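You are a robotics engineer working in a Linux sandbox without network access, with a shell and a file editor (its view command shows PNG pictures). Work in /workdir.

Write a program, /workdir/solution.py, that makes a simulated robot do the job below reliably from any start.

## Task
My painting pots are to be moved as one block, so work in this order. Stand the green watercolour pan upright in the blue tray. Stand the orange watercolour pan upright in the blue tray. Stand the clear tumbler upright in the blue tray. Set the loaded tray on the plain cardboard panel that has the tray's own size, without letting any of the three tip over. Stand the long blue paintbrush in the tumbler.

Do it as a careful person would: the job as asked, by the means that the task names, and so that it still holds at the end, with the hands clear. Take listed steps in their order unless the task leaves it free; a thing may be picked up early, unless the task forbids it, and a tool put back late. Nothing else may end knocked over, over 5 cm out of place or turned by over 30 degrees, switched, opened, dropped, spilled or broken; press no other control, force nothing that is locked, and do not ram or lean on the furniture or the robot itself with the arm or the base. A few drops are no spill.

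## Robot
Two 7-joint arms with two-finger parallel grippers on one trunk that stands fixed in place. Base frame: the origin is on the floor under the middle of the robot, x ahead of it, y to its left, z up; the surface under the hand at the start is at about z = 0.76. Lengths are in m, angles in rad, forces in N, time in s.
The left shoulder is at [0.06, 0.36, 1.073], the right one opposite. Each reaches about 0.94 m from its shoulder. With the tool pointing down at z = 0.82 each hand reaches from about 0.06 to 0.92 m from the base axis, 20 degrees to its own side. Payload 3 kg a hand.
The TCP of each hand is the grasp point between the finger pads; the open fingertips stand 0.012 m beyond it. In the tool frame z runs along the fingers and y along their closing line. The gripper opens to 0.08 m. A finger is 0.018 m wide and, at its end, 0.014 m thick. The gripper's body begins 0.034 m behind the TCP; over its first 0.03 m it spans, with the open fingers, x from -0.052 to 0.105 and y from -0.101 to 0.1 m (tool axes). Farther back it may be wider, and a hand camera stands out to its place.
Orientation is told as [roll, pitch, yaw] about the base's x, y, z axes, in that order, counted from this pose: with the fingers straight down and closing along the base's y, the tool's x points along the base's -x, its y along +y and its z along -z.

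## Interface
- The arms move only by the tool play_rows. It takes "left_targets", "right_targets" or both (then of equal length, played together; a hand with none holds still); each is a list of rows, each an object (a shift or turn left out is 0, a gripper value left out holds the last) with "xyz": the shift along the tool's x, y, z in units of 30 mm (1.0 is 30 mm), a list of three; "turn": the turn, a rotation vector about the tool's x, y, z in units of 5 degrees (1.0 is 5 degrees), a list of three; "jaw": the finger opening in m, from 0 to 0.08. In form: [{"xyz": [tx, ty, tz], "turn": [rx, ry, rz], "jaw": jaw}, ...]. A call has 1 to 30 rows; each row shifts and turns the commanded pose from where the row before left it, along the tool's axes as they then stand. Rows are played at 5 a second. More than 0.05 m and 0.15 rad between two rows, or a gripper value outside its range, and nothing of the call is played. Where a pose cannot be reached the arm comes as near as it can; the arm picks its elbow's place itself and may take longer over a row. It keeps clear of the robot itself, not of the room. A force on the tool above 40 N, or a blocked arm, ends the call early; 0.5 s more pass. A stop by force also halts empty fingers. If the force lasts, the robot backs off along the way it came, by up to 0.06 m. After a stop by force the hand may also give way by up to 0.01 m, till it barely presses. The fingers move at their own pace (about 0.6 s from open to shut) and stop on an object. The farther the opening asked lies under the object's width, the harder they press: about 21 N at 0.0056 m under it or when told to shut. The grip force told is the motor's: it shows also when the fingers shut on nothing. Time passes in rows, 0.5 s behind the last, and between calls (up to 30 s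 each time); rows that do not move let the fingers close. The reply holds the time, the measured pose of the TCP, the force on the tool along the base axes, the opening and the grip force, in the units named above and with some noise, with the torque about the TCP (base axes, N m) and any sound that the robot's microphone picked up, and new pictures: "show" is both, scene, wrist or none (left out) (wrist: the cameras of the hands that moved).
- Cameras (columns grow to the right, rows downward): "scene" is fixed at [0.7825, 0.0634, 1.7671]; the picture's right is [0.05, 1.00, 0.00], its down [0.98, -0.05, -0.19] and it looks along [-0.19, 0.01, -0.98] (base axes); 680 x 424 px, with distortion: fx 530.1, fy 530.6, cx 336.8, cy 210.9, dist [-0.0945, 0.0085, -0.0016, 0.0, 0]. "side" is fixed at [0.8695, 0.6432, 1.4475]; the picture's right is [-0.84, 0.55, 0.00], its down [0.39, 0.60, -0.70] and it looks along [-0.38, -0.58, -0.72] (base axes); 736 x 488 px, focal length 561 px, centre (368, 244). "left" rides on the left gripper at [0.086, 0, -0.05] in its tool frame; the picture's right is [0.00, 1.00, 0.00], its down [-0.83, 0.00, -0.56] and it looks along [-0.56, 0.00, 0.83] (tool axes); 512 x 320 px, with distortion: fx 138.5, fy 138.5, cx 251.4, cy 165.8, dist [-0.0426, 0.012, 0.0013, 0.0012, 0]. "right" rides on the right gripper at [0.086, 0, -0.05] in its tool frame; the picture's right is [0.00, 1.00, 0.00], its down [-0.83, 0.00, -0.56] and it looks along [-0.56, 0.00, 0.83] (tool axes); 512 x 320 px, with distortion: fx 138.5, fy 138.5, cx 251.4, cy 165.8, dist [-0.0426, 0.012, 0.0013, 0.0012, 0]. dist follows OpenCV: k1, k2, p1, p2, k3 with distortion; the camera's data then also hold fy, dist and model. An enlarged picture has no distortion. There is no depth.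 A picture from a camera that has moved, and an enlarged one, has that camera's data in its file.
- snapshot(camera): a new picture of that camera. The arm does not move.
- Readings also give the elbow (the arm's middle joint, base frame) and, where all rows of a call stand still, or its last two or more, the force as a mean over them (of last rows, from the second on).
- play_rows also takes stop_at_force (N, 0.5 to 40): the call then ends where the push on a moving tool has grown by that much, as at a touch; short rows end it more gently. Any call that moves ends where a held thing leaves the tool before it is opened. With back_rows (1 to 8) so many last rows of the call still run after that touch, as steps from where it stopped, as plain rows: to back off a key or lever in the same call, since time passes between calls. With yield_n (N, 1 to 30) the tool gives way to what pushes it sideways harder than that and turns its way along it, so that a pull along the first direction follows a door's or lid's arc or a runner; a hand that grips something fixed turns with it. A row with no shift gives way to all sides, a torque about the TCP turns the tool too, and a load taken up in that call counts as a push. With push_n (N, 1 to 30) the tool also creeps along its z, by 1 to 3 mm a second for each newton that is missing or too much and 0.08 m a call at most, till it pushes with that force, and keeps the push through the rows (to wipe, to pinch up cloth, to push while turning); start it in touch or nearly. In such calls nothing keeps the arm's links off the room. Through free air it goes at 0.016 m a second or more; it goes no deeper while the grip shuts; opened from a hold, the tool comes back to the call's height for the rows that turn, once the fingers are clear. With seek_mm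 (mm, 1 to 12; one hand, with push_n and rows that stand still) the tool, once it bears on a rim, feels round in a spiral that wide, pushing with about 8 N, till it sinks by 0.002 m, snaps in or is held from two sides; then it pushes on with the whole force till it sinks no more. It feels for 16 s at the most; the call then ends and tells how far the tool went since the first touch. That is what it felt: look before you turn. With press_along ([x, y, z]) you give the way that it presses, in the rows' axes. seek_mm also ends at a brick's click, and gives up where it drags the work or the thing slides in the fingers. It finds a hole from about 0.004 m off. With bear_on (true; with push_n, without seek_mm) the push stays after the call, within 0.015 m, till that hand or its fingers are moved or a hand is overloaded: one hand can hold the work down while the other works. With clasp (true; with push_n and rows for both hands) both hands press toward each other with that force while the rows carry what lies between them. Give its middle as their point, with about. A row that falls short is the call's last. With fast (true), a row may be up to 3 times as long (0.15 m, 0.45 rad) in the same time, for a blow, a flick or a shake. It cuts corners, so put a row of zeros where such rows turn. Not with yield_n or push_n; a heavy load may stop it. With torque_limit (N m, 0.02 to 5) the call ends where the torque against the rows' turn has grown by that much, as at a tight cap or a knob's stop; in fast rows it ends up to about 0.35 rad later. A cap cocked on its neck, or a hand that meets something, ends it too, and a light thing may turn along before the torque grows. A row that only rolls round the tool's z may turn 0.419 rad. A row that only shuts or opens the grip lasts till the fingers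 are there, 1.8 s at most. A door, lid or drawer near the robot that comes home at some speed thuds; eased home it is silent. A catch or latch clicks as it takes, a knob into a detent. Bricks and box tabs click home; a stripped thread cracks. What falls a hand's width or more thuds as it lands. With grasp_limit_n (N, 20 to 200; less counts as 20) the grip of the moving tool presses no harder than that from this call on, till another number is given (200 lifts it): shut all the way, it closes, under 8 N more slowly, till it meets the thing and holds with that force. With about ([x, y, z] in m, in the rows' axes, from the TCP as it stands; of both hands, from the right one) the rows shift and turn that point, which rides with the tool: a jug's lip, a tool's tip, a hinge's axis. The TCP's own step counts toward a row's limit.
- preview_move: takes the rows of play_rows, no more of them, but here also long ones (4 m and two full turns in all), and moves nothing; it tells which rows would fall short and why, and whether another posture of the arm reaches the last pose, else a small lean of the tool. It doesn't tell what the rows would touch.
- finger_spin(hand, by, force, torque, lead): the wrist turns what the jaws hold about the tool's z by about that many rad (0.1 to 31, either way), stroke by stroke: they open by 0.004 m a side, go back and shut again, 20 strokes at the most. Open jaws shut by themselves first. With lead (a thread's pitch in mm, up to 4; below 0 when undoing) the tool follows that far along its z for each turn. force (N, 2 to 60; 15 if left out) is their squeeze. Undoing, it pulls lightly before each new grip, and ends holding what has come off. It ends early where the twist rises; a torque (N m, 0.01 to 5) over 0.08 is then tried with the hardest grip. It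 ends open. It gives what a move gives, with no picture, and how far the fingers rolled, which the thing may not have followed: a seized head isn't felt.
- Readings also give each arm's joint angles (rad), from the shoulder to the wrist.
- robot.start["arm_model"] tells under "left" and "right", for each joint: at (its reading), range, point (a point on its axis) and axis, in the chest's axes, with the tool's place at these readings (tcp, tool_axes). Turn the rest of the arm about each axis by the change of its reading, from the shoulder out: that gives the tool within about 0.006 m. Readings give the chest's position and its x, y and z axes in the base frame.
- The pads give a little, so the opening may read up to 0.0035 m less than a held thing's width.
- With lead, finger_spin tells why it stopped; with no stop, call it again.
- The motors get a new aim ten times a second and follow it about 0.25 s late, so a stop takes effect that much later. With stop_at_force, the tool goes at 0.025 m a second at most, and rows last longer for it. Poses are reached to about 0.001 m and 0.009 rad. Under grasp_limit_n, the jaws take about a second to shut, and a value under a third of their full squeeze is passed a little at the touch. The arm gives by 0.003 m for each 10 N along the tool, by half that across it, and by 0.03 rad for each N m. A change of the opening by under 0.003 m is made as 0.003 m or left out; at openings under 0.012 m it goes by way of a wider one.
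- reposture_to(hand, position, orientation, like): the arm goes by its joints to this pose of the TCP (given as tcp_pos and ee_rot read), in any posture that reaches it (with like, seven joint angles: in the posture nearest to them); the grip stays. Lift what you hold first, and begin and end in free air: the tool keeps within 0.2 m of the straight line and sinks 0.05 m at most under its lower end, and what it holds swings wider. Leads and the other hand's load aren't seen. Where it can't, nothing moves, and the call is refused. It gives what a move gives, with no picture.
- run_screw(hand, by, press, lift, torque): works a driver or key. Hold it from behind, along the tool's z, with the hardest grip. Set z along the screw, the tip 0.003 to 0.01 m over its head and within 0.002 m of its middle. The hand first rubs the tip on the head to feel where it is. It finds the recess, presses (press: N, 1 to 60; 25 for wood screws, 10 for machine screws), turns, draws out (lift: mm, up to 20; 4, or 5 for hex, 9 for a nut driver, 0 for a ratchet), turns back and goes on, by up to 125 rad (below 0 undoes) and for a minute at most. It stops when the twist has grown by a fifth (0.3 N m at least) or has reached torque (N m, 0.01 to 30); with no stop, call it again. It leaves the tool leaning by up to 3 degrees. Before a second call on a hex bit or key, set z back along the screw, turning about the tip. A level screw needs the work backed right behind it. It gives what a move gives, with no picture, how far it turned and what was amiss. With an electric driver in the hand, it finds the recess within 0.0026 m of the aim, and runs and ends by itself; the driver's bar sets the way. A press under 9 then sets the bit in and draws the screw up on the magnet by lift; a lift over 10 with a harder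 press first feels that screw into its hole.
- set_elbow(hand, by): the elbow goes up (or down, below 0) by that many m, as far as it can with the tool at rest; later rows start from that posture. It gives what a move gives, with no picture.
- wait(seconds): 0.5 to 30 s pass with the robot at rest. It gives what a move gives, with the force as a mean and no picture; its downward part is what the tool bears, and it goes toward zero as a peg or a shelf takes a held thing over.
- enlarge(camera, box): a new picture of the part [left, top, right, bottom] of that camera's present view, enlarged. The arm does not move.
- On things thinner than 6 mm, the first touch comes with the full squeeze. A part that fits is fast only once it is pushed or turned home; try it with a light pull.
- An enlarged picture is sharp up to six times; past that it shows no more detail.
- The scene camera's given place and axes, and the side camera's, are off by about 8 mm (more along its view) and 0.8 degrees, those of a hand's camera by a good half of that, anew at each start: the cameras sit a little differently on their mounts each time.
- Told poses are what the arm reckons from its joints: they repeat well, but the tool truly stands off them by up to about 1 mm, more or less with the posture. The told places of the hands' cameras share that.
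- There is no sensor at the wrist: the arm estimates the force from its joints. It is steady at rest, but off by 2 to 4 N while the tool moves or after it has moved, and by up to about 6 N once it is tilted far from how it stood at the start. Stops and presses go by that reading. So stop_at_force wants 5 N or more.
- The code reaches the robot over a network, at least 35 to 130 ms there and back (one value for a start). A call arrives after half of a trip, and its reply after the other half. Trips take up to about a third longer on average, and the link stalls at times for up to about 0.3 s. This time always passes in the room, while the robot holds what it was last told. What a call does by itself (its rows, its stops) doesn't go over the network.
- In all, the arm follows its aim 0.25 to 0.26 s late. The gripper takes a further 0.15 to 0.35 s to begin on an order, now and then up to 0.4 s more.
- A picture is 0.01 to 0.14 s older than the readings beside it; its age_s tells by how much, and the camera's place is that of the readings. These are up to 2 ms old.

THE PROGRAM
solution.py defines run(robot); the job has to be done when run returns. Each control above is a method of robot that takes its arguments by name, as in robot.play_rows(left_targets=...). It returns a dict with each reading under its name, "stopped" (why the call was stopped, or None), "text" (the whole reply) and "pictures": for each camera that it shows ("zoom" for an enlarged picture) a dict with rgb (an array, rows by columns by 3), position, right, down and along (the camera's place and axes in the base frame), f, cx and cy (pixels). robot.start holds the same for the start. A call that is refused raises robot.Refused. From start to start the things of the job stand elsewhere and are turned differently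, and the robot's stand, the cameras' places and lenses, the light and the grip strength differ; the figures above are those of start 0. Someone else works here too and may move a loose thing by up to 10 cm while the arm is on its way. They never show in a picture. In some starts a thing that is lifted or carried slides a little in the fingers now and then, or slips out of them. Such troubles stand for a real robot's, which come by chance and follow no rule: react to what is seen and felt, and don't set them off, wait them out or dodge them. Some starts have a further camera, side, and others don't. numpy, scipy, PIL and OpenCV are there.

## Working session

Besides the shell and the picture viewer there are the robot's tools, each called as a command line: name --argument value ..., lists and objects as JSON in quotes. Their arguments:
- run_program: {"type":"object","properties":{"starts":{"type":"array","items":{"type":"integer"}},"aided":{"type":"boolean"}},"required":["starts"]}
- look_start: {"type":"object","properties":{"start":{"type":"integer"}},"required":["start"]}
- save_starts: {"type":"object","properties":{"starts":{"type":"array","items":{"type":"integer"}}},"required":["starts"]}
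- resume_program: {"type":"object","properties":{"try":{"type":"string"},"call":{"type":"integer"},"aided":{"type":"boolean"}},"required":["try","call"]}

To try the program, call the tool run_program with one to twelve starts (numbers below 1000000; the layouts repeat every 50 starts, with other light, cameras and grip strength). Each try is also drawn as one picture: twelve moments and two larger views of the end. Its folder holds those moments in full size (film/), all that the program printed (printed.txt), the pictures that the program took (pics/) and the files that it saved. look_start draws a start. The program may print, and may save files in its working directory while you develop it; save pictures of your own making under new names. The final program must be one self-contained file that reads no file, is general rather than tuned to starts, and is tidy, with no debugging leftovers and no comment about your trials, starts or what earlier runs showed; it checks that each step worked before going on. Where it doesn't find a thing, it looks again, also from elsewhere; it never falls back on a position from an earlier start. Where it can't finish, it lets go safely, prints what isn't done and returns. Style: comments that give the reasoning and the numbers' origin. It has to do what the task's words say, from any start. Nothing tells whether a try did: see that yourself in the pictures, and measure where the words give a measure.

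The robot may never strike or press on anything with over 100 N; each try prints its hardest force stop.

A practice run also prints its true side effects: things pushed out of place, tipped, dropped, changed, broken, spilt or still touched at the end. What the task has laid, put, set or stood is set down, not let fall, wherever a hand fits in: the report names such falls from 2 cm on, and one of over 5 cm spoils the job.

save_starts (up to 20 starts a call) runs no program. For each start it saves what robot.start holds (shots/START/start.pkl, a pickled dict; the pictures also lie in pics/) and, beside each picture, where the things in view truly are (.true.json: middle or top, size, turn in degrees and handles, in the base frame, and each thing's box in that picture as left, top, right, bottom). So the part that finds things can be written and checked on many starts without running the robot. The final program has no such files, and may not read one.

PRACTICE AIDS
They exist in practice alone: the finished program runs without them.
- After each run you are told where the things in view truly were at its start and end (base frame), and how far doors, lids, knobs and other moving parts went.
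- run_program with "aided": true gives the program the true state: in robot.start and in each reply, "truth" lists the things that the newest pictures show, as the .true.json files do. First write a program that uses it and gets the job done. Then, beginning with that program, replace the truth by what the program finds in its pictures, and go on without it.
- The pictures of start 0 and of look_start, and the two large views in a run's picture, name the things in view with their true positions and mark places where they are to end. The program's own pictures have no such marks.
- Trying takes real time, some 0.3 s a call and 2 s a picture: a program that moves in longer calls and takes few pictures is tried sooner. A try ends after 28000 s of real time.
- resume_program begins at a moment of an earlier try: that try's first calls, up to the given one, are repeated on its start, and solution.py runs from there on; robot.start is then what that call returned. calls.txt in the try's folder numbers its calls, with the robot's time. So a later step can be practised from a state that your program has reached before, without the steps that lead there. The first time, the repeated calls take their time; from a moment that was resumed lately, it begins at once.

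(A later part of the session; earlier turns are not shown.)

```bash
cd /workdir; cat src/20_vision.py
```

```text
# ----------------------------------------------------------------------------------------------
# Finding things: a coarse template search on a level plane, then a fit of the thing's outline
# ----------------------------------------------------------------------------------------------

def ramp(values, low, high):
    return np.clip((values - low) / (high - low), 0, 1)


def colour_map(view, kind):
    """Per-pixel measures. They are ratios of the colour channels, so light and shade drop out.
    As logarithms, red/green is about 0.75 for the table, 0.55 for orange paint, 0.25 for cardboard
    and -0.3 for green paint; green/blue is 0.45, 0.85, 0.45 and 1.0; blue/red is -1.2 for the
    table and above 0 for the tray and the brush's handle."""
    if kind not in view.maps:
        r, g, b = np.moveaxis(np.log(cv2.GaussianBlur(view.rgb, (0, 0), 0.6) + 5), -1, 0)
        red, yellow, blue = r - g, g - b, b - r
        view.maps[kind] = {
            "table": lambda: ramp(red, 0.38, 0.52) * ramp(red - yellow, -0.08, 0.08),
            "green": lambda: ramp(-red, 0.0, 0.1) * ramp(yellow, 0.2, 0.4),
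            "orange": lambda: ramp(red, 0.02, 0.1) * ramp(yellow - red, -0.2, -0.05) * ramp(-blue, 0.25, 0.45),
            "cardboard": lambda: ramp(-red, -0.55, -0.42) * ramp(-blue, 0.05, 0.2) * ramp(g, 3.7, 4.1),
            "blue": lambda: ramp(blue, -0.3, -0.05),
            "bluish": lambda: ramp(blue, -0.8, -0.1) * ramp(-yellow, -0.3, -0.1),
            "blueness": lambda: blue,
            "yellowness": lambda: yellow,
            "brightness": lambda: g,
            "darkness": lambda: -r,
        }[kind]().astype(np.float32)
    return view.maps[kind]


def circle(radius, z, count):
    angles = np.arange(count) * 2 * np.pi / count
    return np.stack([radius * np.cos(angles), radius * np.sin(angles), np.full(count, z)], -1)


def rectangle(half, corner, z):
    """Points about 6 mm apart on the straight parts of a rectangle's sides, with their normals."""
    points, normals = [], []
    for axis, sign in itertools.product((0, 1), (-1, 1)):
        reach = half[1 - axis] - corner
        for along in np.linspace(-reach, reach, int(reach / 0.003)):
            points.append(np.insert([along, z], axis, sign * half[axis]))
            normals.append(sign * np.eye(3)[axis])
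    return np.array(points), np.array(normals)


class Shape:
    """What a thing looks like. Its frame has the origin in the middle of its foot and z up.
    `outline(eye)` gives points on its edges, and their directions counterclockwise round it."""
    period = 0.0        # of its turn about z; 0 for a round thing
    line_width = 0.0    # its outline is a step, or else a line that wide
    bleed = 0.0         # pixels by which blur moves that step inward
    tolerance = 0.0011  # how far from the outline an edge may lie
    least = 0.65        # share of the outline that has to show where the place isn't known
    cell, turn_step = 0.0025, np.radians(7.5)    # of the template search

    def coarse_map(self, view, points):
        return view.sample(colour_map(view, self.colour), points)

    def bands(self, x, y):
        """Where the coarse map is to be high, and where low."""
        distance = box_distance(np.stack([x, y], -1), self.half, self.corner)
        return distance < -self.slack, (distance > self.slack) & (distance < self.slack + 0.01)

    def strength(self, line, lag):
        """How clear an edge is at each sample of the lines, which run outward across the outline."""
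        return line[:, :-2 * lag] - line[:, 2 * lag:]

    def guesses(self, pose):
        """The poses to fit from, for a match of the template."""
        return [pose]

    def probes(self):
        """Points that have to show the thing's own colour."""
        return circle(0.5 * self.half[1], self.level, 16)

    def has_colour(self, view, pose):
        points = pose(self.probes())
        values, shown = view.sample(colour_map(view, self.colour), points)
        shown &= ~view.hides(points, self.name)
        return shown.any() and values[shown].mean() > 0.5


class Pan(Shape):
    """Known by its disc of paint, which is far yellower than the white rim round it."""
    half, corner, slack, level = (PAN_RADIUS,) * 2, PAN_RADIUS, 0.004, PAN_HEIGHT - 0.0005
    edge, contrast, size = "yellowness", 0.1, 0.03
    least, bleed = 0.7, 0.8

    def __init__(self, colour):
        self.colour, self.name = colour, colour + " pan"

    def outline(self, eye):
        points = circle(0.02, self.level, 48)
        return points, unit(np.cross(UP, points))


class Tumbler(Shape):
    """The glass is clear but for its rim, which shows as a dark ring."""
    name, level, line_width, ring = "tumbler", TUMBLER_HEIGHT, 0.0026, 0.0311
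    edge, contrast, size, cell = "darkness", 0.07, 0.05, 0.0015
    least, tolerance = 0.7, 0.0015

    def outline(self, eye):
        points = circle(self.ring, self.level, 64)
        return points, unit(np.cross(UP, points))

    def strength(self, line, lag):
        # The closing fills in the thin highlight that runs along the rim when it is seen from above.
        filled = cv2.morphologyEx(line, cv2.MORPH_CLOSE, np.ones((1, lag // 4 * 2 + 1), np.uint8))
        return cv2.blur(filled, (lag // 3 * 2 + 1, 1))[:, lag:-lag] - np.maximum(line[:, :-2 * lag], line[:, 2 * lag:])

    def coarse_map(self, view, points):
        dark, shown = view.sample(colour_map(view, "darkness"), points)
        thin = cv2.morphologyEx(dark, cv2.MORPH_TOPHAT, np.ones((5, 5), np.uint8))
        return ramp(thin, 0.03, 0.2).astype(np.float32), shown

    def bands(self, x, y):
        distance = np.abs(np.hypot(x, y) - self.ring)
        return distance < 0.0012, (distance > 0.004) & (distance < 0.008)

    def has_colour(self, view, pose):
        return True


class Tray(Shape):
    """Known by its blue silhouette: the rim on the far sides and the foot on the near ones."""
    name, half, corner, slack, level = "tray", TRAY_HALF, 0.01, 0.008, TRAY_HEIGHT / 2
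    colour, edge, contrast, size, period = "blue", "blueness", 0.3, 0.1, np.pi
    tolerance = 0.0018

    def outline(self, eye):
        # The rim is rounded, so its silhouette lies a little below its top.
        points, normals = rectangle(np.add(self.half, 0.0004), 0.012, TRAY_HEIGHT - 0.0017)
        points[np.sum((eye - points) * normals, -1) > 0, 2] = 0.0015
        return points, np.cross(UP, normals)

    def probes(self):
        # The rim, which stays in sight when the tray is full.
        return rectangle(np.subtract(self.half, 0.002), 0.012, TRAY_HEIGHT - 0.001)[0]


class Panel(Shape):
    name, half, corner, slack, level = "panel", TRAY_HALF, 0.0, 0.004, PANEL_HEIGHT
    colour, edge, contrast, size, period = "cardboard", "brightness", 0.15, 0.1, np.pi
    least = 0.7

    def outline(self, eye):
        points, normals = rectangle(self.half, 0.004, self.level)
        return points, np.cross(UP, normals)

    def coarse_map(self, view, points):
        # What the tray covers may or may not be the panel.
        values, shown = super().coarse_map(view, points)
        return np.where(view.hides(points, self.name), np.float32(0.5), values), shown

    def probes(self):
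        return rectangle(np.subtract(self.half, 0.008), 0.004, self.level)[0]


class Brush(Shape):
    """Known by its tapered blue handle; its x runs toward the bristles."""
    name, level, turn_step, ferrule = "brush", BRUSH_RADIUS, np.radians(5), 0.0525
    colour, edge, contrast, size, period = "bluish", "blueness", 0.25, 0.125, 2 * np.pi
    profile = ((-0.111, -0.08, -0.05, -0.02, 0.025, 0.0525),        # along the handle
               (0.0012, 0.0025, 0.0035, 0.0043, 0.0047, 0.0039))    # its radius there

    def on_axis(self, x):
        return np.outer(x, [1.0, 0, 0]) + self.level * UP

    def outline(self, eye):
        """Both sides, the tail's end and the ferrule's border. The taper is too slight to tell the
        place along the handle, so the sides count as parallel."""
        x = np.linspace(-0.106, 0.048, 24)
        radius = np.interp(x, *self.profile)[:, None]
        # A round handle's silhouette lies across the line of sight.
        ahead = np.array([1.0, 0, 0])
        side = unit(np.cross(eye - self.level * UP, ahead))
        spread = np.linspace(-1, 1, 6)[:, None] * side
        points = [self.on_axis(x) + radius * side, self.on_axis(x) - radius * side,
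                  self.on_axis([-0.1105]) + 0.0005 * spread,
                  self.on_axis([self.ferrule]) + 0.0036 * np.cross(ahead, side) + 0.0015 * spread]
        return np.vstack(points), np.repeat([-ahead, ahead, -side, side], [len(part) for part in points], 0)

    def bands(self, x, y):
        """The thick part of the handle, centred: which end is which is left to the fit."""
        along, on_axis = np.abs(x) < 0.06, np.abs(y) < 0.003
        beside = along & (np.abs(np.abs(y) - 0.011) < 0.002)
        return along & on_axis, beside | (on_axis & (np.abs(np.abs(x) - 0.105) < 0.015))

    def guesses(self, pose):
        return [pose @ Pose.level([0, 0, 0], turn) @ Pose.level([shift, 0, 0], 0)
                for turn in (0, np.pi) for shift in (0.0, 0.018, 0.036)]

    def has_colour(self, view, pose):
        """Besides the blue, ferrule and bristles have to lie at the head, and the tail be bluer."""
        x = np.linspace(0.06, 0.102, 12)
        table, shown = view.sample(colour_map(view, "table"), pose(self.on_axis(x)))
        head, tail = (view.sample(colour_map(view, "blueness"), pose(self.on_axis(end * x)))[0] for end in (1, -1))
        return (super().has_colour(view, pose) and shown.any() and table[shown].mean() < 0.6
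                and tail.mean() > head[shown].mean() + 0.1)

    def probes(self):
        return self.on_axis(np.linspace(-0.07, 0.045, 16))

    def border(self, view, pose):
        """How far toward the bristles the blue ends from where it should, and how sharply. Seen from
        the holding hand the tail mirrors the room, but this border stays plain."""
        x = np.arange(-0.025, 0.025, 0.00025)
        lines = self.on_axis(self.ferrule + x) + 0.0036 * UP + np.linspace(-0.002, 0.002, 5)[:, None, None] * [0, 1, 0]
        blue = np.median(view.sample(colour_map(view, "blueness"), pose(lines))[0], 0)
        drop = np.convolve(blue, np.repeat([-1, 1], 16) / 16, "valid")
        return x[drop.argmax() + 16], drop.max()


SHAPES = {shape.name: shape for shape in (Pan("green"), Pan("orange"), Tumbler(), Tray(), Panel(), Brush())}

# The outline in the thing's frame; for each point of it a point on the line of sight to the edge
# that was found, the way across that edge, the metres per pixel there, and two flags.
Edges = collections.namedtuple("Edges", "outline tangents found across pixel shown clear")


def trace_edges(view, shape, pose, reach):
    """Looks across the expected outline, `reach` m to both sides, for the thing's edge."""
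    outline, tangents = shape.outline(pose.inverse()(view.pos))
    points, along = pose(outline), tangents @ pose.axes.T
    across = unit(np.cross(points - view.pos, along))
    pixels = view.project(points)
    shown = view.inside(pixels, 2) & ~view.hides(points, shape.name)
    pixel = 1e-4 / np.maximum(np.linalg.norm(view.project(points + 1e-4 * across) - pixels, axis=1), 1e-3)
    usual = np.median(pixel[shown]) if shown.any() else 0.001
    step = max(0.33 * usual, 0.00015)
    span = int(np.ceil(max(reach, 1.5 * usual) / step))
    lag = int(round(max(shape.line_width, 0.0007, usual * (2.0 if shape.line_width else 1.4)) / step))
    offsets = np.arange(-span - lag, span + lag + 1) * step
    line = view.sample(colour_map(view, shape.edge), points[:, None] + offsets[:, None] * across[:, None])[0]
    strength = shape.strength(cv2.GaussianBlur(line, (2 * lag + 1, 1), min(lag / 4, max(1.2, usual / step / 2))), lag)
    # Of several clear edges the one nearest to the expected place wins; then we climb to its top.
    best = np.argmax(strength * (1 - 0.5 * np.linspace(-1, 1, 2 * span + 1) ** 2), axis=1)
    rows = np.arange(len(best))
    for _ in range(lag):
        options = np.clip([best, best + 1, best - 1], 0, 2 * span)
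        best = options[np.argmax(strength[rows, options], 0), rows]
    found = points + ((best - span) * step + shape.bleed * pixel)[:, None] * across
    return Edges(outline, tangents, found, unit(np.cross(found - view.pos, along)), pixel, shown,
                 shown & (strength[rows, best] > shape.contrast))


# The share is that of the visible outline which lies on an edge. A fit isn't firm if it rests on
# parallel edges alone: it then has kept the place along them that it began with.
Fit = collections.namedtuple("Fit", "pose share firm")
NO_FIT = Fit(None, 0.0, False)
share_of = operator.attrgetter("share")


def fit(view, shape, pose, reaches, free=None, pivot=None):
    """Moves the pose till the outline lies on the picture's edges. `free` lists the motions allowed
    (shift, and turn about the pivot, in base axes); by default those of a thing on a level surface."""
    free = np.eye(6)[[0, 1, 5] if shape.period else [0, 1]] if free is None else np.asarray(free)
    pivot = pose.pos if pivot is None else pivot
    for reach in reaches:
        edges = trace_edges(view, shape, pose, reach)
        if edges.clear.mean() < 0.15:
            return Fit(pose, 0.0, False)
        tolerance = np.maximum(shape.tolerance, 0.8 * edges.pixel)

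        def misses():
            return np.sum((pose(edges.outline) - edges.found) * edges.across, -1)

        for softness in (reach, reach / 2, reach / 4, 0.0):
            moves = free[:, None, :3] + np.cross(free[:, None, 3:], pose(edges.outline) - pivot)
            slopes = np.sum(moves * edges.across, -1).T
            weights = edges.clear / (1 + (misses() / np.maximum(tolerance, softness)) ** 2) ** 2
            # A slight damping leaves alone what the visible edges don't determine.
            damping = np.diag(4e-3 * np.sum(moves[:, edges.clear] ** 2, (1, 2)))
            motion = -np.linalg.solve(slopes.T @ (slopes * weights[:, None]) + damping,
                                      slopes.T @ (weights * misses())) @ free
            turn = Rotation.from_rotvec(motion[3:]).as_matrix()
            pose = Pose(pivot + turn @ (pose.pos - pivot) + motion[:3], turn @ pose.axes)
    hits = edges.clear & (np.abs(misses()) < tolerance)
    directions = edges.tangents[hits, :2]
    return Fit(pose, hits.sum() / max(edges.shown.sum(), 0.45 * len(hits)),
               np.linalg.eigvalsh(directions.T @ directions)[0] > 2.5)


def candidates(view, shape, z, area, count):
    """The best places and turns of the shape's template, for a foot at height z."""
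    pad = shape.size + 0.02
    points = grid(*[(low - pad, high + pad) for low, high in area], z + shape.level, shape.cell)
    values, shown = shape.coarse_map(view, points)
    # From afar or at a flat angle, anything may look like the thing.
    steep = unit(view.pos - points)[..., 2]
    values = values * (shown & (steep > 0.4) & (view.footprint(points) < 0.0035 * steep ** 0.5))
    cells = int(pad / shape.cell)
    x, y = np.mgrid[-cells:cells + 1, -cells:cells + 1] * shape.cell
    best, best_yaw = np.full(values.shape, -1.0, np.float32), np.zeros(values.shape)
    for yaw in np.arange(0, np.pi, shape.turn_step) if shape.period else [0.0]:
        high, low = shape.bands(x * np.cos(yaw) + y * np.sin(yaw), y * np.cos(yaw) - x * np.sin(yaw))
        score = cv2.filter2D(values, -1, (high / high.sum() - low / low.sum()).astype(np.float32),
                             borderType=cv2.BORDER_CONSTANT)
        best_yaw[score > best] = yaw
        best = np.maximum(best, score)
    best[:cells] = best[-cells:] = best[:, :cells] = best[:, -cells:] = -1
    poses = []
    for _ in range(count):
        i, j = np.unravel_index(best.argmax(), best.shape)
        if best[i, j] < 0.2:
            break
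        poses.append(Pose.level([*points[i, j, :2], z], best_yaw[i, j]))
        cv2.circle(best, (int(j), int(i)), int(0.025 / shape.cell), -1, -1)
    return poses


def detect(view, shape, z, area=WORK_AREA):
    """The best fit of a thing that stands at height z somewhere in the area, or NO_FIT."""
    best = NO_FIT
    wide = 0.014 if shape.period else 0.005
    for pose in candidates(view, shape, z, area, 5):
        for start in shape.guesses(pose):
            found = fit(view, shape, start, (wide, wide / 2, 0.003, 0.002))
            if found.firm and found.share >= max(shape.least, best.share) and shape.has_colour(view, found.pose):
                best = found
    return best
```

```bash
cd /workdir; cat src/30_model.py
```

```text
# ----------------------------------------------------------------------------------------------
# What the arms reach and what the hands touch
# ----------------------------------------------------------------------------------------------

TOOL_DOWN = np.diag([-1.0, 1.0, -1.0])
SIDE = {"left": 1.0, "right": -1.0}


class Grip:
    """A pose of the tool with its closing line level. The yaw isn't wrapped, so that it also tells
    how far the wrist is wound. A tilt above 0 lifts the hand's camera."""

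    def __init__(self, pos, yaw, tilt=0.0):
        self.pos, self.yaw, self.tilt = np.array(pos, float), float(yaw), float(tilt)
        self.pose = Pose(pos, about_z(yaw) @ TOOL_DOWN @ about_y(tilt))

    @classmethod
    def nearest(cls, pose, yaw):
        """The grip nearest to a pose of the tool, wound like the given yaw."""
        closing = pose.axes[:, 1]
        yaw += wrap(np.arctan2(-closing[0], closing[1]) - yaw)
        fingers = pose.axes[:, 2] @ about_z(yaw)
        return cls(pose.pos, yaw, np.arctan2(-fingers[0], -fingers[2]))

    def shifted(self, by):
        return Grip(self.pos + by, self.yaw, self.tilt)

    def backed(self, distance):
        return self.shifted(-distance * self.pose.axes[:, 2])

    def at_height(self, z):
        return self.shifted((z - self.pos[2]) * UP)

    def raised_to(self, z):
        return self.at_height(max(z, self.pos[2]))

    def toward(self, other, share):
        return Grip(self.pos + share * (other.pos - self.pos), self.yaw + share * (other.yaw - self.yaw),
                    self.tilt + share * (other.tilt - self.tilt))


def strain(hand, grip):
    """How hard a grip is for the arm with its elbow up: about 0 when easy, inf when out of reach.
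    The lengths and ranges are those of robot.start["arm_model"]."""
    upper, fore, fore_offset, wrist_offset, tool_length = 0.327, 0.393, 0.212, 0.088, 0.207
    x, y, z = grip.pose.axes.T
    flange = grip.pos - tool_length * z - [0.06, 0.36 * SIDE[hand], 1.073]
    forearm = flange
    for _ in range(5):
        outward = unit(forearm - z * (forearm @ z))
        wrist = flange - wrist_offset * outward
        span = np.linalg.norm(wrist)
        dip = fore_offset + np.arccos(min((span ** 2 + fore ** 2 - upper ** 2) / (2 * span * fore), 1.0))
        line = wrist / span
        forearm = np.cos(dip) * line - np.sin(dip) * unit(UP - line * line[2])
    bend = np.arccos(np.clip(forearm @ z, -1, 1))
    rough = grip.yaw - np.arctan2(flange[1], flange[0])
    roll = SIDE[hand] * (rough + wrap(np.arctan2(-outward @ y, -outward @ x) - rough))
    spare_reach = upper + fore - span
    spare_roll = min(roll + 3.648, 2.077 - roll)
    if spare_reach < 0.011 or spare_roll < 0.15 or span < 0.3 or bend > 2.6:
        return np.inf
    # A forearm in line with the tool makes the wrist swing about, so that counts as well.
    return (ramp(-spare_reach, -0.05, -0.011) + ramp(-spare_roll, -0.6, -0.15)
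            + 2 * ramp(-bend, -0.55, -0.15))


def windings(hand, grip):
    """The same pose with the wrist wound either way, as far as the arm reaches it, with its strain."""
    yaws = (wrap(grip.yaw) + turns * 2 * np.pi for turns in (-1, 0, 1))
    grips = [Grip(grip.pos, yaw, grip.tilt) for yaw in yaws if -4.9 < yaw * SIDE[hand] < 2.6]
    return [(effort, each) for each in grips if (effort := strain(hand, each)) < np.inf]


def box(x, y, z):
    return np.mean([x, y, z], 1), np.ptp([x, y, z], axis=1) / 2


# The hand's parts in the tool's axes, measured in side views: the body (narrower at its end), the
# block opposite the camera, the camera, its stalk, and the wrist.
HAND_BODY = [box((-0.018, 0.018), (-0.101, 0.101), (-0.045, -0.034)),
             box((-0.022, 0.022), (-0.103, 0.103), (-0.125, -0.045)),
             box((-0.053, -0.02), (-0.018, 0.018), (-0.085, -0.043)),
             box((0.072, 0.107), (-0.016, 0.016), (-0.085, -0.047)),
             box((0.02, 0.08), (-0.008, 0.008), (-0.098, -0.066)),
             box((-0.06, 0.06), (-0.09, 0.09), (-0.25, -0.11))]


def finger_boxes(opening):
    """A finger is 0.014 thick at the pad and grows outward from there to 0.026."""
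    steps = ((0.009, 0.015, (-0.009, 0.012)), (0.0095, 0.021, (-0.016, -0.009)), (0.011, 0.027, (-0.034, -0.016)))
    return [box((-half, half), (side * opening / 2, side * (opening / 2 + thick)), z)
            for half, thick, z in steps for side in (-1, 1)]


def distance_to(boxes, pose, points):
    if not len(points):
        return 1.0
    centres, halves = np.swapaxes(boxes, 0, 1)
    return box_distance(pose.inverse()(points)[:, None] - centres, halves).min()


def surface_points(name):
    """Points on the parts of a thing that a hand could meet, in the thing's frame."""
    if name in PANS:
        rings = [(r, PAN_HEIGHT) for r in (PAN_RADIUS, 0.011)] + [(PAN_RADIUS, 0.009), (PAN_RADIUS, 0.0)]
        return np.vstack([circle(r, z, 28) for r, z in rings])
    if name == "tumbler":
        return np.vstack([circle(TUMBLER_FOOT_RADIUS + share * (TUMBLER_RADIUS - TUMBLER_FOOT_RADIUS),
                                 share * TUMBLER_HEIGHT, 32) for share in np.linspace(0, 1, 7)])
    if name == "tray":
        edges = ((0, TRAY_HEIGHT), (TRAY_WALL, TRAY_HEIGHT), (0, 0.0))
        return np.vstack([rectangle(np.subtract(TRAY_HALF, inset), 0.002, z)[0] for inset, z in edges])
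    if name == "brush":
        x = np.linspace(-BRUSH_HALF, BRUSH_HALF, 30)[:, None] * [1.0, 0, 0]
        return np.vstack([x + [0, side * BRUSH_RADIUS, z] for side in (-1, 1) for z in (0, 2 * BRUSH_RADIUS)])
    return np.empty((0, 3))


SURFACES = {name: surface_points(name) for name in THINGS}


def solids(things):
    """Boxes that stand for the things which can't be seen through: a pan is three crossed ones."""
    pan = [box((-x, x), (-y, y), (0, PAN_HEIGHT)) for x, y in ((0.022, 0.01), (0.018, 0.018), (0.01, 0.022))]
    x, y = TRAY_HALF
    tray = [box((-x, x), (-y, y), (0, TRAY_FLOOR))]
    for side in (-1, 1):
        tray += [box((side * x, side * (x - TRAY_WALL)), (-y, y), (0, TRAY_HEIGHT)),
                 box((-x, x), (side * y, side * (y - TRAY_WALL)), (0, TRAY_HEIGHT))]
    return {name: (pose, pan if name in PANS else tray) for name, pose in things.items() if name in PANS + ("tray",)}


def cloud(things, without=()):
    return np.vstack([np.empty((0, 3))] + [pose(SURFACES[name]) for name, pose in things.items()
                                           if name not in without])


def room(grip, opening, others, own):
    """The room that the hand has at a grip; nothing overhangs, so it has as much on its way down. The
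    body, which comes down on things, is held to 4 mm more than the fingers, which slide past them."""
    near = others[np.linalg.norm(others - grip.pos, axis=1) < 0.11]
    return min(distance_to(finger_boxes(opening), grip.pose, near), distance_to(HAND_BODY, grip.pose, own),
               distance_to(HAND_BODY, grip.pose, others) - 0.004)


def lies_in(tray, pose, radius):
    """Whether a round thing at this pose is within the tray's walls."""
    return box_distance(tray.inverse()(pose.pos)[:2], TRAY_HALF) < -0.7 * radius


def radius_of(pot):
    return PAN_RADIUS if pot in PANS else TUMBLER_FOOT_RADIUS + 0.001


def contents(things):
    tray = things.get("tray")
    return [pot for pot in POTS if tray and pot in things and lies_in(tray, things[pot], radius_of(pot))]


def after_move(things, name, pose):
    """The things' poses once one has been moved; what stands in the tray goes with it."""
    moved = dict(things, **{name: pose})
    if name == "tray":
        moved.update({pot: pose @ things["tray"].inverse() @ things[pot] for pot in contents(things)})
    return moved


# ----------------------------------------------------------------------------------------------
# Planning: where the pots stand in the tray, and which hand takes a thing how
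# ----------------------------------------------------------------------------------------------

# Openings for going round a thing and for letting it go, and the widths read while it is held.
JAWS = {"pan": (0.066, 0.049, (0.038, 0.047)), "tumbler": (0.08, 0.08, (0.056, 0.068)),
        "tray": (0.014, 0.014, (0.0012, 0.007)), "brush": (0.03, 0.03, (0.004, 0.013))}
PAN_GRASP_Z = 0.019        # fingertips 7 mm above the pan's foot, so they stay off the tray's floor
TUMBLER_GRASP_Z = 0.066    # leaves the body 15 mm above the rim
PINCH_Z = 0.022            # the whole pad on the tray's wall, the fingertips 3 mm off its floor
PINCH_TILT = 0.42          # leans the body off the tumbler and lifts the camera over its rim
PINCH_GAP = 0.045          # from the tumbler's middle to the pinch, along the tray, at that tilt
BRUSH_GRASP_X = 0.014      # at its balance point, so that its weight doesn't turn it in the fingers
BRUSH_GRASP_Z = 0.0138     # fingertips 2 mm above the table
BRUSH_TIP = np.array([-BRUSH_HALF, 0, BRUSH_RADIUS])    # the handle's end, in the brush's frame
# Leans, each with the tip's distance from the tumbler's axis: as the brush is let go, which leaves
# 8 mm to the rim and 11 mm to the wall, and as it then comes to rest against both.
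BRUSH_LET_GO, BRUSH_AT_REST = (np.radians(25), 0.015), (np.radians(35), 0.026)
LEAST_ROOM = 0.0005


def jaws(name):
    return JAWS["pan" if name in PANS else name]


def layout_gaps(slots, closing, pinch, done):
    """All gaps in a loaded tray that is pinched by its wall at -y with the tumbler toward +x: between
    pots and walls, round the fingers as they set each pan down, and round the pinching finger."""
    inner = np.subtract(TRAY_HALF, TRAY_WALL)
    finger = np.array([pinch + 0.001, 0.0105 - inner[1]])
    gaps = [slots["tumbler"][0] - pinch - PINCH_GAP + 0.0035]
    for pot in POTS:
        gaps.append(box_distance(slots[pot] - finger, (0.012, 0.0105)) - radius_of(pot))
        if pot not in done:
            gaps += [*(inner - radius_of(pot) - slots[pot]), *(inner - radius_of(pot) + slots[pot])]
    for a, b in itertools.combinations(POTS, 2):
        if a not in done or b not in done:
            gaps.append(np.linalg.norm(slots[a] - slots[b]) - radius_of(a) - radius_of(b) + 0.001 * (b == "tumbler"))
    half = np.array([jaws(PANS[0])[1] / 2 + 0.015, 0.009])
    for pan, other, angle in zip(PANS, PANS[::-1], closing):
        if pan not in done:
            axes = about_z(angle)[:2, :2]
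            corners = slots[pan] + (half * [[1, 1], [1, -1], [-1, 1], [-1, -1]]) @ axes.T
            gaps += [*(inner - corners).ravel(), *(inner + corners).ravel()]
            if other in done or pan == PANS[1]:
                gaps.append(box_distance((slots[other] - slots[pan]) @ axes, half) - PAN_RADIUS)
    return np.array(gaps)


def best_layout(standing, guess):
    """Places for the missing pots that make the smallest gap as wide as can be. `standing` has the
    places of the others. Returns that gap, all places, and the pinch's place along the tray."""
    def unpack(mm):
        slots = {pot: standing.get(pot, mm[2 * i:2 * i + 2] / 1000) for i, pot in enumerate(POTS)}
        return slots, mm[6:8] / 30, mm[8] / 1000

    # A pinch nearer to the tumbler twists less, which is worth a little of the gap.
    result = minimize(lambda mm: -mm[9] - 0.02 * mm[8], np.append(guess, 0.0), method="SLSQP",
                      constraints={"type": "ineq",
                                   "fun": lambda mm: 1000 * layout_gaps(*unpack(mm), standing) - mm[9]},
                      bounds=[(None, None)] * 8 + [(-50, 20), (None, 4.0)], options={"maxiter": 60, "ftol": 1e-3})
    slots, closing, pinch = unpack(result.x)
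    return layout_gaps(slots, closing, pinch, standing).min(), slots, pinch


@functools.lru_cache(maxsize=None)
def layouts(standing):
    """The ways to fill the tray, given ((pot, x, y), ...) of what stands in it, in the tray's frame.
    Each is (cost, places, pinch), the pinch as (place along the tray, tumbler's end, wall's side).

    The tray is too wide for the jaws, so it is pinched by a long wall, as near to the tumbler's
    weight as the hand's body allows. The guesses (in mm) are the roomiest packing for that, with
    3.5 mm all round, and the next best: both pans side by side, and the pinch beyond them."""
    middle, end, beside = (-6, 21, 85), (-46, -4, 47), (-29, 21, 94)
    found = []
    for (a, b, tumbler, pinch), along, across in itertools.product(
            [(middle, end, (37, -12), -7), (end, middle, (37, -12), -7),
             (beside, (-7, -21, 90), (37, 12), -45), ((-7, -21, 90), beside, (37, 12), -45)], (1, -1), (1, -1)):
        mirror = np.array([along, across])
        gap, slots, pinch = best_layout({pot: mirror * [x, y] for pot, x, y in standing},
                                        [*a[:2], *b[:2], *tumbler, a[2], b[2], pinch])
        if gap > -0.001:
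            cost = 1000 * max(0.003 - gap, 0) + 100 * (slots["tumbler"][0] - pinch - PINCH_GAP)
            found.append((cost, {pot: mirror * slot for pot, slot in slots.items()}, (along * pinch, along, -across)))
    return sorted(found, key=first)


def pinch_at(tray, x, end, side, tilt=PINCH_TILT):
    """The grip on the tray's long wall at that side, with the hand's camera toward that end."""
    return Grip(tray([x, side * (TRAY_HALF[1] - TRAY_WALL / 2), PINCH_Z]), tray.yaw + np.pi * (end > 0), tilt)


def grasps(name, things, tilts):
    """The grips by which a thing can be taken where it is, each with a cost."""
    pose = things[name]
    if name in POTS:
        height = PAN_GRASP_Z if name in PANS else TUMBLER_GRASP_Z
        return [(4 * abs(tilt), Grip(pose.pos + height * UP, yaw, tilt))
                for tilt in tilts for yaw in pose.yaw + np.radians(np.arange(0, 360, 12))]
    if name == "brush":
        return [(4 * abs(tilt), Grip(pose([BRUSH_GRASP_X, 0, BRUSH_GRASP_Z + 0.008 * abs(tilt)]), pose.yaw + turn, tilt))
                for turn in (np.pi, 0.0) for tilt in tilts]
    # Rough weights in kg, from the things' sizes: only the balance point matters.
    weights = {"tray": 0.06, "tumbler": 0.2, PANS[0]: 0.03, PANS[1]: 0.03}
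    load = with_load("tray", things)
    balance = np.average([pose.inverse()(things[each].pos)[0] for each in load], weights=[weights[each] for each in load])
    tilts = (PINCH_TILT,) if "tumbler" in load else tilts
    return [(60 * abs(x - balance) + abs(tilt), pinch_at(pose, x, end, side, tilt))
            for x in np.arange(-0.051, 0.052, 0.003) for end in (1, -1) for side in (1, -1) for tilt in tilts]


def tightness(gap, wanted):
    return np.inf if gap < LEAST_ROOM else 3 * max(1 - gap / wanted, 0.0)


Transfer = collections.namedtuple("Transfer", "cost hand pick place goal")


def opening_for(name, things):
    """How wide the jaws go round a thing: no wider than for letting go if it stands in the tray."""
    wide, narrow, _ = jaws(name)
    return narrow if name in contents(things) else wide


def usable(name, things, options, hands):
    """Those of the (cost, grip) options that a hand reaches and has room for, as (cost, hand, grip)."""
    opening = opening_for(name, things)
    wanted = 0.003 if name == "tray" or name in contents(things) else 0.012
    others = cloud(things, [name])
    others = others[np.linalg.norm(others - things[name].pos, axis=1) < 0.22]
    own = things[name](SURFACES[name])
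    found = []
    for cost, grip in options:
        reached = [(hand, effort, each) for hand in hands for effort, each in windings(hand, grip)
                   if strain(hand, each.raised_to(TRAVEL_Z)) < np.inf]
        if reached:
            cost += tightness(room(grip, opening, others, own), wanted)
            found += [(cost + effort, hand, each) for hand, effort, each in reached if cost < np.inf]
    return sorted(found, key=first)


def placings(name, things, goal, hand, grip):
    """How a hand that holds a thing by that grip can set it down at the goal: (cost, grip)."""
    there = after_move(things, name, goal)
    if name in POTS:
        # A round thing may be turned on the way.
        options = grasps(name, there, [grip.tilt])
    else:
        options = [(0.0, Grip.nearest(goal @ things[name].inverse() @ grip.pose, grip.yaw))]
    # Over the tumbler the hand's camera has to be on top, where it sees both ferrule and tumbler.
    return [(cost, place) for cost, _, place in usable(name, there, options, [hand])
            if place.tilt > 0 or not is_standing(goal)]


def is_standing(brush):
    return brush.tilt > 0.5


def route(pick, place, goal):
    """Grips that stand for the hand's way from the pick on."""
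    if is_standing(goal):
        stations = [place.shifted(by) for by in brush_approach(goal)] + [place, place.backed(0.08)]
    else:
        stations = [place.shifted(0.03 * UP), place]
    return [pick.shifted(0.03 * UP).toward(stations[0], k / 6) for k in range(6)] + stations


def transfers(name, things, goals, options=None):
    """The ways to bring a thing to any of the goal poses with one hand, the best first. The hand
    points straight down unless only a tilted one gets there."""
    found = []
    for tilts in ((0.0,), (-0.3, 0.3)):
        picks = usable(name, things, options or grasps(name, things, tilts), HANDS)
        for goal in goals:
            known = {}
            for cost, hand, pick in picks if name in POTS else picks[:16]:
                key = (hand, pick.tilt) if name in POTS else pick
                if key not in known:
                    known[key] = placings(name, things, goal, hand, pick)
                for more, place in known[key]:
                    turn = place.yaw - pick.yaw
                    end = Pose.level(goal.pos, things[name].yaw + turn) if name in POTS else goal
                    if pick.tilt or place.tilt:
                        # A tilted hand swings its wrist out as it turns.
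                        more += max(strain(hand, grip) for grip in route(pick, place, goal))
                    if more < np.inf:
                        found.append(Transfer(cost + more + 0.25 * abs(turn), hand, pick, place, end))
        if found or options:
            break
    return sorted(found, key=first)


def least_cost(ways):
    return ways[0].cost if ways else np.inf


def panel_goals(panel):
    return [Pose.level(panel.pos + PANEL_HEIGHT * UP, panel.yaw + turn) for turn in (0, np.pi)]


def slot_pose(tray, slot):
    return Pose.level(tray([*slot, TRAY_FLOOR]), tray.yaw)


def standing_brush(tumbler, direction, lean, offset):
    """The brush leaning that way, with its handle's end 2 mm over the tumbler's floor at the far side."""
    axes = about_z(direction) @ about_y(lean - np.pi / 2)
    tip = tumbler.pos + about_z(direction) @ [-offset, 0, TUMBLER_FLOOR + 0.002]
    return Pose(tip - axes @ BRUSH_TIP, axes)


def brush_goals(tumbler):
    return [standing_brush(tumbler, direction, *BRUSH_LET_GO) for direction in np.radians(np.arange(0, 360, 15))]


def brush_approach(goal):
    """The brush's stations on the way to its goal, as shifts from it: short of the tumbler, where the
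    camera sees that whole; with the tip 25 mm over the middle of its mouth; and 15 mm inside."""
    lean = unit(goal.axes[:, 0] * [1, 1, 0])
    over = BRUSH_LET_GO[1] * lean + (TUMBLER_HEIGHT - TUMBLER_FLOOR + 0.023) * UP
    return over - 0.15 * lean, over, over - 0.04 * UP


def loading_plan(things, staying):
    """The best (cost, places) with which all pots but the staying ones can be brought in and the
    tray then be carried to the panel; the cost is inf if there's no way from where things are."""
    tray = things["tray"]
    standing = tuple((pot, *np.round(tray.inverse()(things[pot].pos)[:2], 4)) for pot in staying)
    missing = [pot for pot in POTS if pot not in staying]
    best = np.inf, None
    for cost, slots, pinch in layouts(standing):
        loaded = dict(things, **{pot: slot_pose(tray, slots[pot]) for pot in missing})
        stages = [("tray", loaded, panel_goals(things["panel"]), [(0.0, pinch_at(tray, *pinch))])]
        state = things
        for pot in missing:
            free = all(np.linalg.norm(state[other].pos - loaded[pot].pos) > radius_of(other) + radius_of(pot) - 0.002
                       for other in POTS if other != pot)
            stages.append((pot, state, [loaded[pot]] if free else [], None))
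            state = dict(state, **{pot: loaded[pot]})
        for name, state, goals, options in stages:
            if cost < best[0]:
                cost += least_cost(transfers(name, state, goals, options))
        if cost < best[0]:
            best = cost, slots
    return best


def carry_lift(name):
    """A tumbler that slips has to fall clear of the fingers (they reach 31 mm down it), or they would
    drag it over. A pan clears the tray's wall. The tray is kept lowest, since nothing in it may tip."""
    return {"tumbler": 0.042, "tray": 0.016, "brush": 0.025}.get(name, 0.038)


def with_load(name, things):
    return [name] + (contents(things) if name == "tray" else [])


def carrying_way(name, things, clutter, held, start, end):
    """Grips that carry a thing, `held` so in the tool's frame, from start to above the end. They go no
    higher than it takes to pass over everything: should the thing slip, it hasn't far to fall."""
    load = with_load(name, things)
    own = things[name].inverse()(np.vstack([things[each](SURFACES[each]) for each in load]))
    shape = [box(*zip(own.min(0), own.max(0)))]
    others = np.vstack([cloud(things, load), clutter])
    hand = HAND_BODY + finger_boxes(jaws(name)[2][1])
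    # The brush's tip swings by 2 mm for each degree that it turns in the fingers.
    spare = 0.022 if name == "brush" else 0.007
    count = 2 + int(np.linalg.norm(end.pos - start.pos) / 0.015 + abs(end.yaw - start.yaw) / 0.1
                    + abs(end.tilt - start.tilt) / 0.1)
    way = [start.toward(end, share) for share in np.linspace(0, 1, count)]
    # Heights count from where the thing's lowest point would touch the table.
    grounds = [grip.pos[2] + TABLE_Z - (grip.pose @ held)(own)[:, 2].min() for grip in way]
    lifts, lift = [], max(carry_lift(name), start.pos[2] - grounds[0] - 0.002)
    for grip, ground in zip(way, grounds):
        near = others[np.linalg.norm(others[:, :2] - grip.pos[:2], axis=1) < 0.25]
        while lift < 0.15:
            at = grip.at_height(ground + lift).pose
            if distance_to(hand, at, near) > 0.007 and distance_to(shape, at @ held, near) > spare:
                break
            lift += 0.002
        lifts.append(lift)
    lifts[-1] = max(lift, end.pos[2] - grounds[-1])
    # The climb begins early, by at most 12 mm from one grip to the next.
    lifts = [max(lifts[k] - 0.012 * max(k - i - 1, 0) for k in range(i, count)) for i in range(count)]
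    return [grip.at_height(ground + lift) for grip, ground, lift in zip(way, grounds, lifts)]


def free_spots(name, things, floor, bare):
    """Poses on bare table with 0.02 m to spare all round, those near to the thing and the middle first."""
    others = cloud(things, with_load(name, things))
    others = np.vstack([others, things["panel"](SURFACES["tray"])])
    free = bare & (cKDTree(others[:, :2]).query(floor[..., :2])[0] > 0.005)
    spare = cv2.distanceTransform(np.pad(free.astype(np.uint8), 1), cv2.DIST_L2, 5)[1:-1, 1:-1] * 0.005
    period = SHAPES[name].period
    spots = []
    for yaw in np.arange(0, period, np.pi / 6) if period else [0.0]:
        shape = SURFACES[name] @ about_z(yaw).T
        for middle in floor[::6, ::6][spare[::6, ::6] > 0.02]:
            cells = np.round((middle + shape - floor[0, 0])[:, :2] / 0.005).astype(int)
            if spare[tuple(np.clip(cells, 0, np.subtract(spare.shape, 1)).T)].min() > 0.02:
                spots.append(Pose.level(middle, yaw))
    return sorted(spots, key=lambda spot: np.linalg.norm(spot.pos[:2] - [0.58, 0.0])
                  + 0.5 * np.linalg.norm(spot.pos - things[name].pos))
```

```bash
cd /workdir; cat src/40_robot.py
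```

```text
# ----------------------------------------------------------------------------------------------
# Moving and looking
# ----------------------------------------------------------------------------------------------

# Mean shift and turn per row. A move starts and ends softly, so its peak is 1.5 times that,
# which still is within a row's limits of 0.05 m and 0.15 rad.
BRISK, STEADY, GENTLE, CREEPING = (0.03, 0.09), (0.018, 0.07), (0.01, 0.04), (0.003, 0.02)
TOUCH_N = 7.0    # the force reading drifts by up to 4 N in a move


class Arms:
    def __init__(self, robot):
        self.robot = robot
        self.reading = dict(robot.start)

    def call(self, control, **arguments):
        try:
            reply = getattr(self.robot, control)(**arguments)
        except self.robot.Refused as refusal:
            raise Trouble(f"{control} was refused: {refusal}") from None
        self.reading.update(reply)
        return reply

    def tool(self, hand):
        turn = Rotation.from_euler("xyz", self.reading[hand + "_ee_rot"]).as_matrix()
        return Pose(self.reading[hand + "_tcp_pos"], turn @ TOOL_DOWN)

    def grip(self, hand):
        """The tool's pose as a grip. The last joint's angle tells how far the wrist is wound."""
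        tool = self.tool(hand)
        bearing = np.arctan2(tool.pos[1] - 0.36 * SIDE[hand], tool.pos[0] - 0.06)
        return Grip.nearest(tool, bearing + SIDE[hand] * self.reading[hand + "_joint angles"][6])

    def gap(self, hand):
        return self.reading[hand + "_finger_gap"]

    def rows(self, hand, grips):
        """The rows that lead from the measured pose through these grips."""
        poses = [self.tool(hand)] + [grip.pose for grip in grips]
        steps = [before.inverse() @ after for before, after in zip(poses, poses[1:])]
        return [{"xyz": (step.pos / 0.03).tolist(),
                 "turn": (Rotation.from_matrix(step.axes).as_rotvec() / np.radians(5)).tolist()} for step in steps]

    def move(self, hand, way, pace=BRISK, jaw=None, touch=None):
        """Goes through the grips of `way`. Returns why the arm stopped early, or None. With `touch`
        it stops at that force, and goes at 0.025 m/s at most."""
        way = [self.grip(hand)] + list(way)
        lengths = [max(np.linalg.norm(b.pos - a.pos) / pace[0],
                       np.hypot(b.yaw - a.yaw, b.tilt - a.tilt) / pace[1], 1e-6) for a, b in zip(way, way[1:])]
        marks = np.cumsum([0.0] + lengths)
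        shares = np.linspace(0, 1, int(marks[-1]) + 2)[1:]
        places = np.interp(marks[-1] * shares ** 2 * (3 - 2 * shares), marks, np.arange(len(way)))
        legs = np.minimum(places.astype(int), len(way) - 2)
        rows = self.rows(hand, [way[leg].toward(way[leg + 1], place - leg) for leg, place in zip(legs, places)])
        if jaw is not None:
            rows[0]["jaw"] = jaw
        guard = {"stop_at_force": touch} if touch else {}
        for first in range(0, len(rows), 30):
            stopped = self.call("play_rows", **{hand + "_targets": rows[first:first + 30]}, **guard)["stopped"]
            if stopped:
                return stopped
        return None

    def miss(self, hand, grip):
        """How far the tool is from a grip; a turn counts by what it does 0.1 m from the TCP."""
        error = self.tool(hand).inverse() @ grip.pose
        return max(np.linalg.norm(error.pos), 0.1 * Rotation.from_matrix(error.axes).magnitude())

    def go(self, hand, way, pace=BRISK, jaw=None, touch=None, within=0.006):
        """A move that has to get there. What is missing at the end is made up in small steps."""
        stopped = self.move(hand, way, pace, jaw, touch)
        if stopped and touch and len(way) == 1:
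            # The force reading's drift may pass for one touch, but hardly for two in a row.
            stopped = self.move(hand, way, GENTLE, touch=touch)
        for _ in range(2):
            if not stopped and within < self.miss(hand, way[-1]) < 0.02:
                stopped = self.move(hand, way[-1:], GENTLE, touch=touch)
        if stopped or self.miss(hand, way[-1]) > max(within, 0.003):
            raise Trouble(f"the {hand} hand didn't get where it was sent ({stopped or 'it fell short'})")

    def set_jaw(self, hand, opening):
        self.call("play_rows", **{hand + "_targets": [{"jaw": opening}]})
        return self.gap(hand)

    def can_follow(self, hand, way):
        text = self.call("preview_move", **{hand + "_targets": self.rows(hand, way)})["text"]
        return "fall short" not in text


class Eyes:
    """Takes pictures. Each knows what stands in its line of sight: the hand, and the known things."""

    def __init__(self, arms, things):
        self.arms, self.things = arms, things
        pictures = arms.robot.start["pictures"]
        self.mounts = {camera: np.zeros(6) for camera in pictures}
        self.first_tool = {hand: arms.tool(hand) for hand in HANDS}
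        self.lens = {hand: arms.tool(hand).inverse()(pictures[hand]["position"]) for hand in HANDS}
        self.first = {camera: self.view(camera, picture) for camera, picture in pictures.items()}
        self.fixed = [camera for camera in pictures if camera not in HANDS]

    def view(self, camera, picture):
        blocking = solids(self.things)
        if camera in HANDS:
            tool = self.arms.tool(camera)
            blocking["hand"] = tool, HAND_BODY[:2] + finger_boxes(self.arms.gap(camera))
            # Camera and tool are one piece. Placing it by the tool makes the arm's own error drop out.
            picture = dict(picture, position=tool(self.lens[camera]))
        return View(picture, camera, self.mounts[camera], blocking)

    def snapshot(self, camera):
        return self.view(camera, self.arms.call("snapshot", camera=camera)["pictures"][camera])

    def zoom(self, camera, points):
        """A picture enlarged to these points, or None if most of them are out of the camera's sight."""
        whole = self.first[camera]
        if camera in HANDS:
            points = (self.first_tool[camera] @ self.arms.tool(camera).inverse())(points)
        pixels = whole.project(points)
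        shown = whole.inside(pixels)
        if shown.mean() < 0.5:
            return None
        full = np.array(whole.rgb.shape[1::-1])
        low, high = pixels[shown].min(0), pixels[shown].max(0)
        share = max(np.max((high - low + 6) / full), 1 / 6)
        if share > 0.7:
            return self.snapshot(camera)
        corner = np.clip((low + high - share * full) / 2, 0, (1 - share) * full)
        frame = [int(edge) for edge in (*corner, *(corner + share * full))]
        return self.view(camera, self.arms.call("enlarge", camera=camera, box=frame)["pictures"]["zoom"])

    def zoom_on(self, camera, name, pose, margin):
        outline = pose(SHAPES[name].outline(UP)[0])
        return self.zoom(camera, (outline + circle(margin, 0.0, 8)[:, None]).reshape(-1, 3))
```

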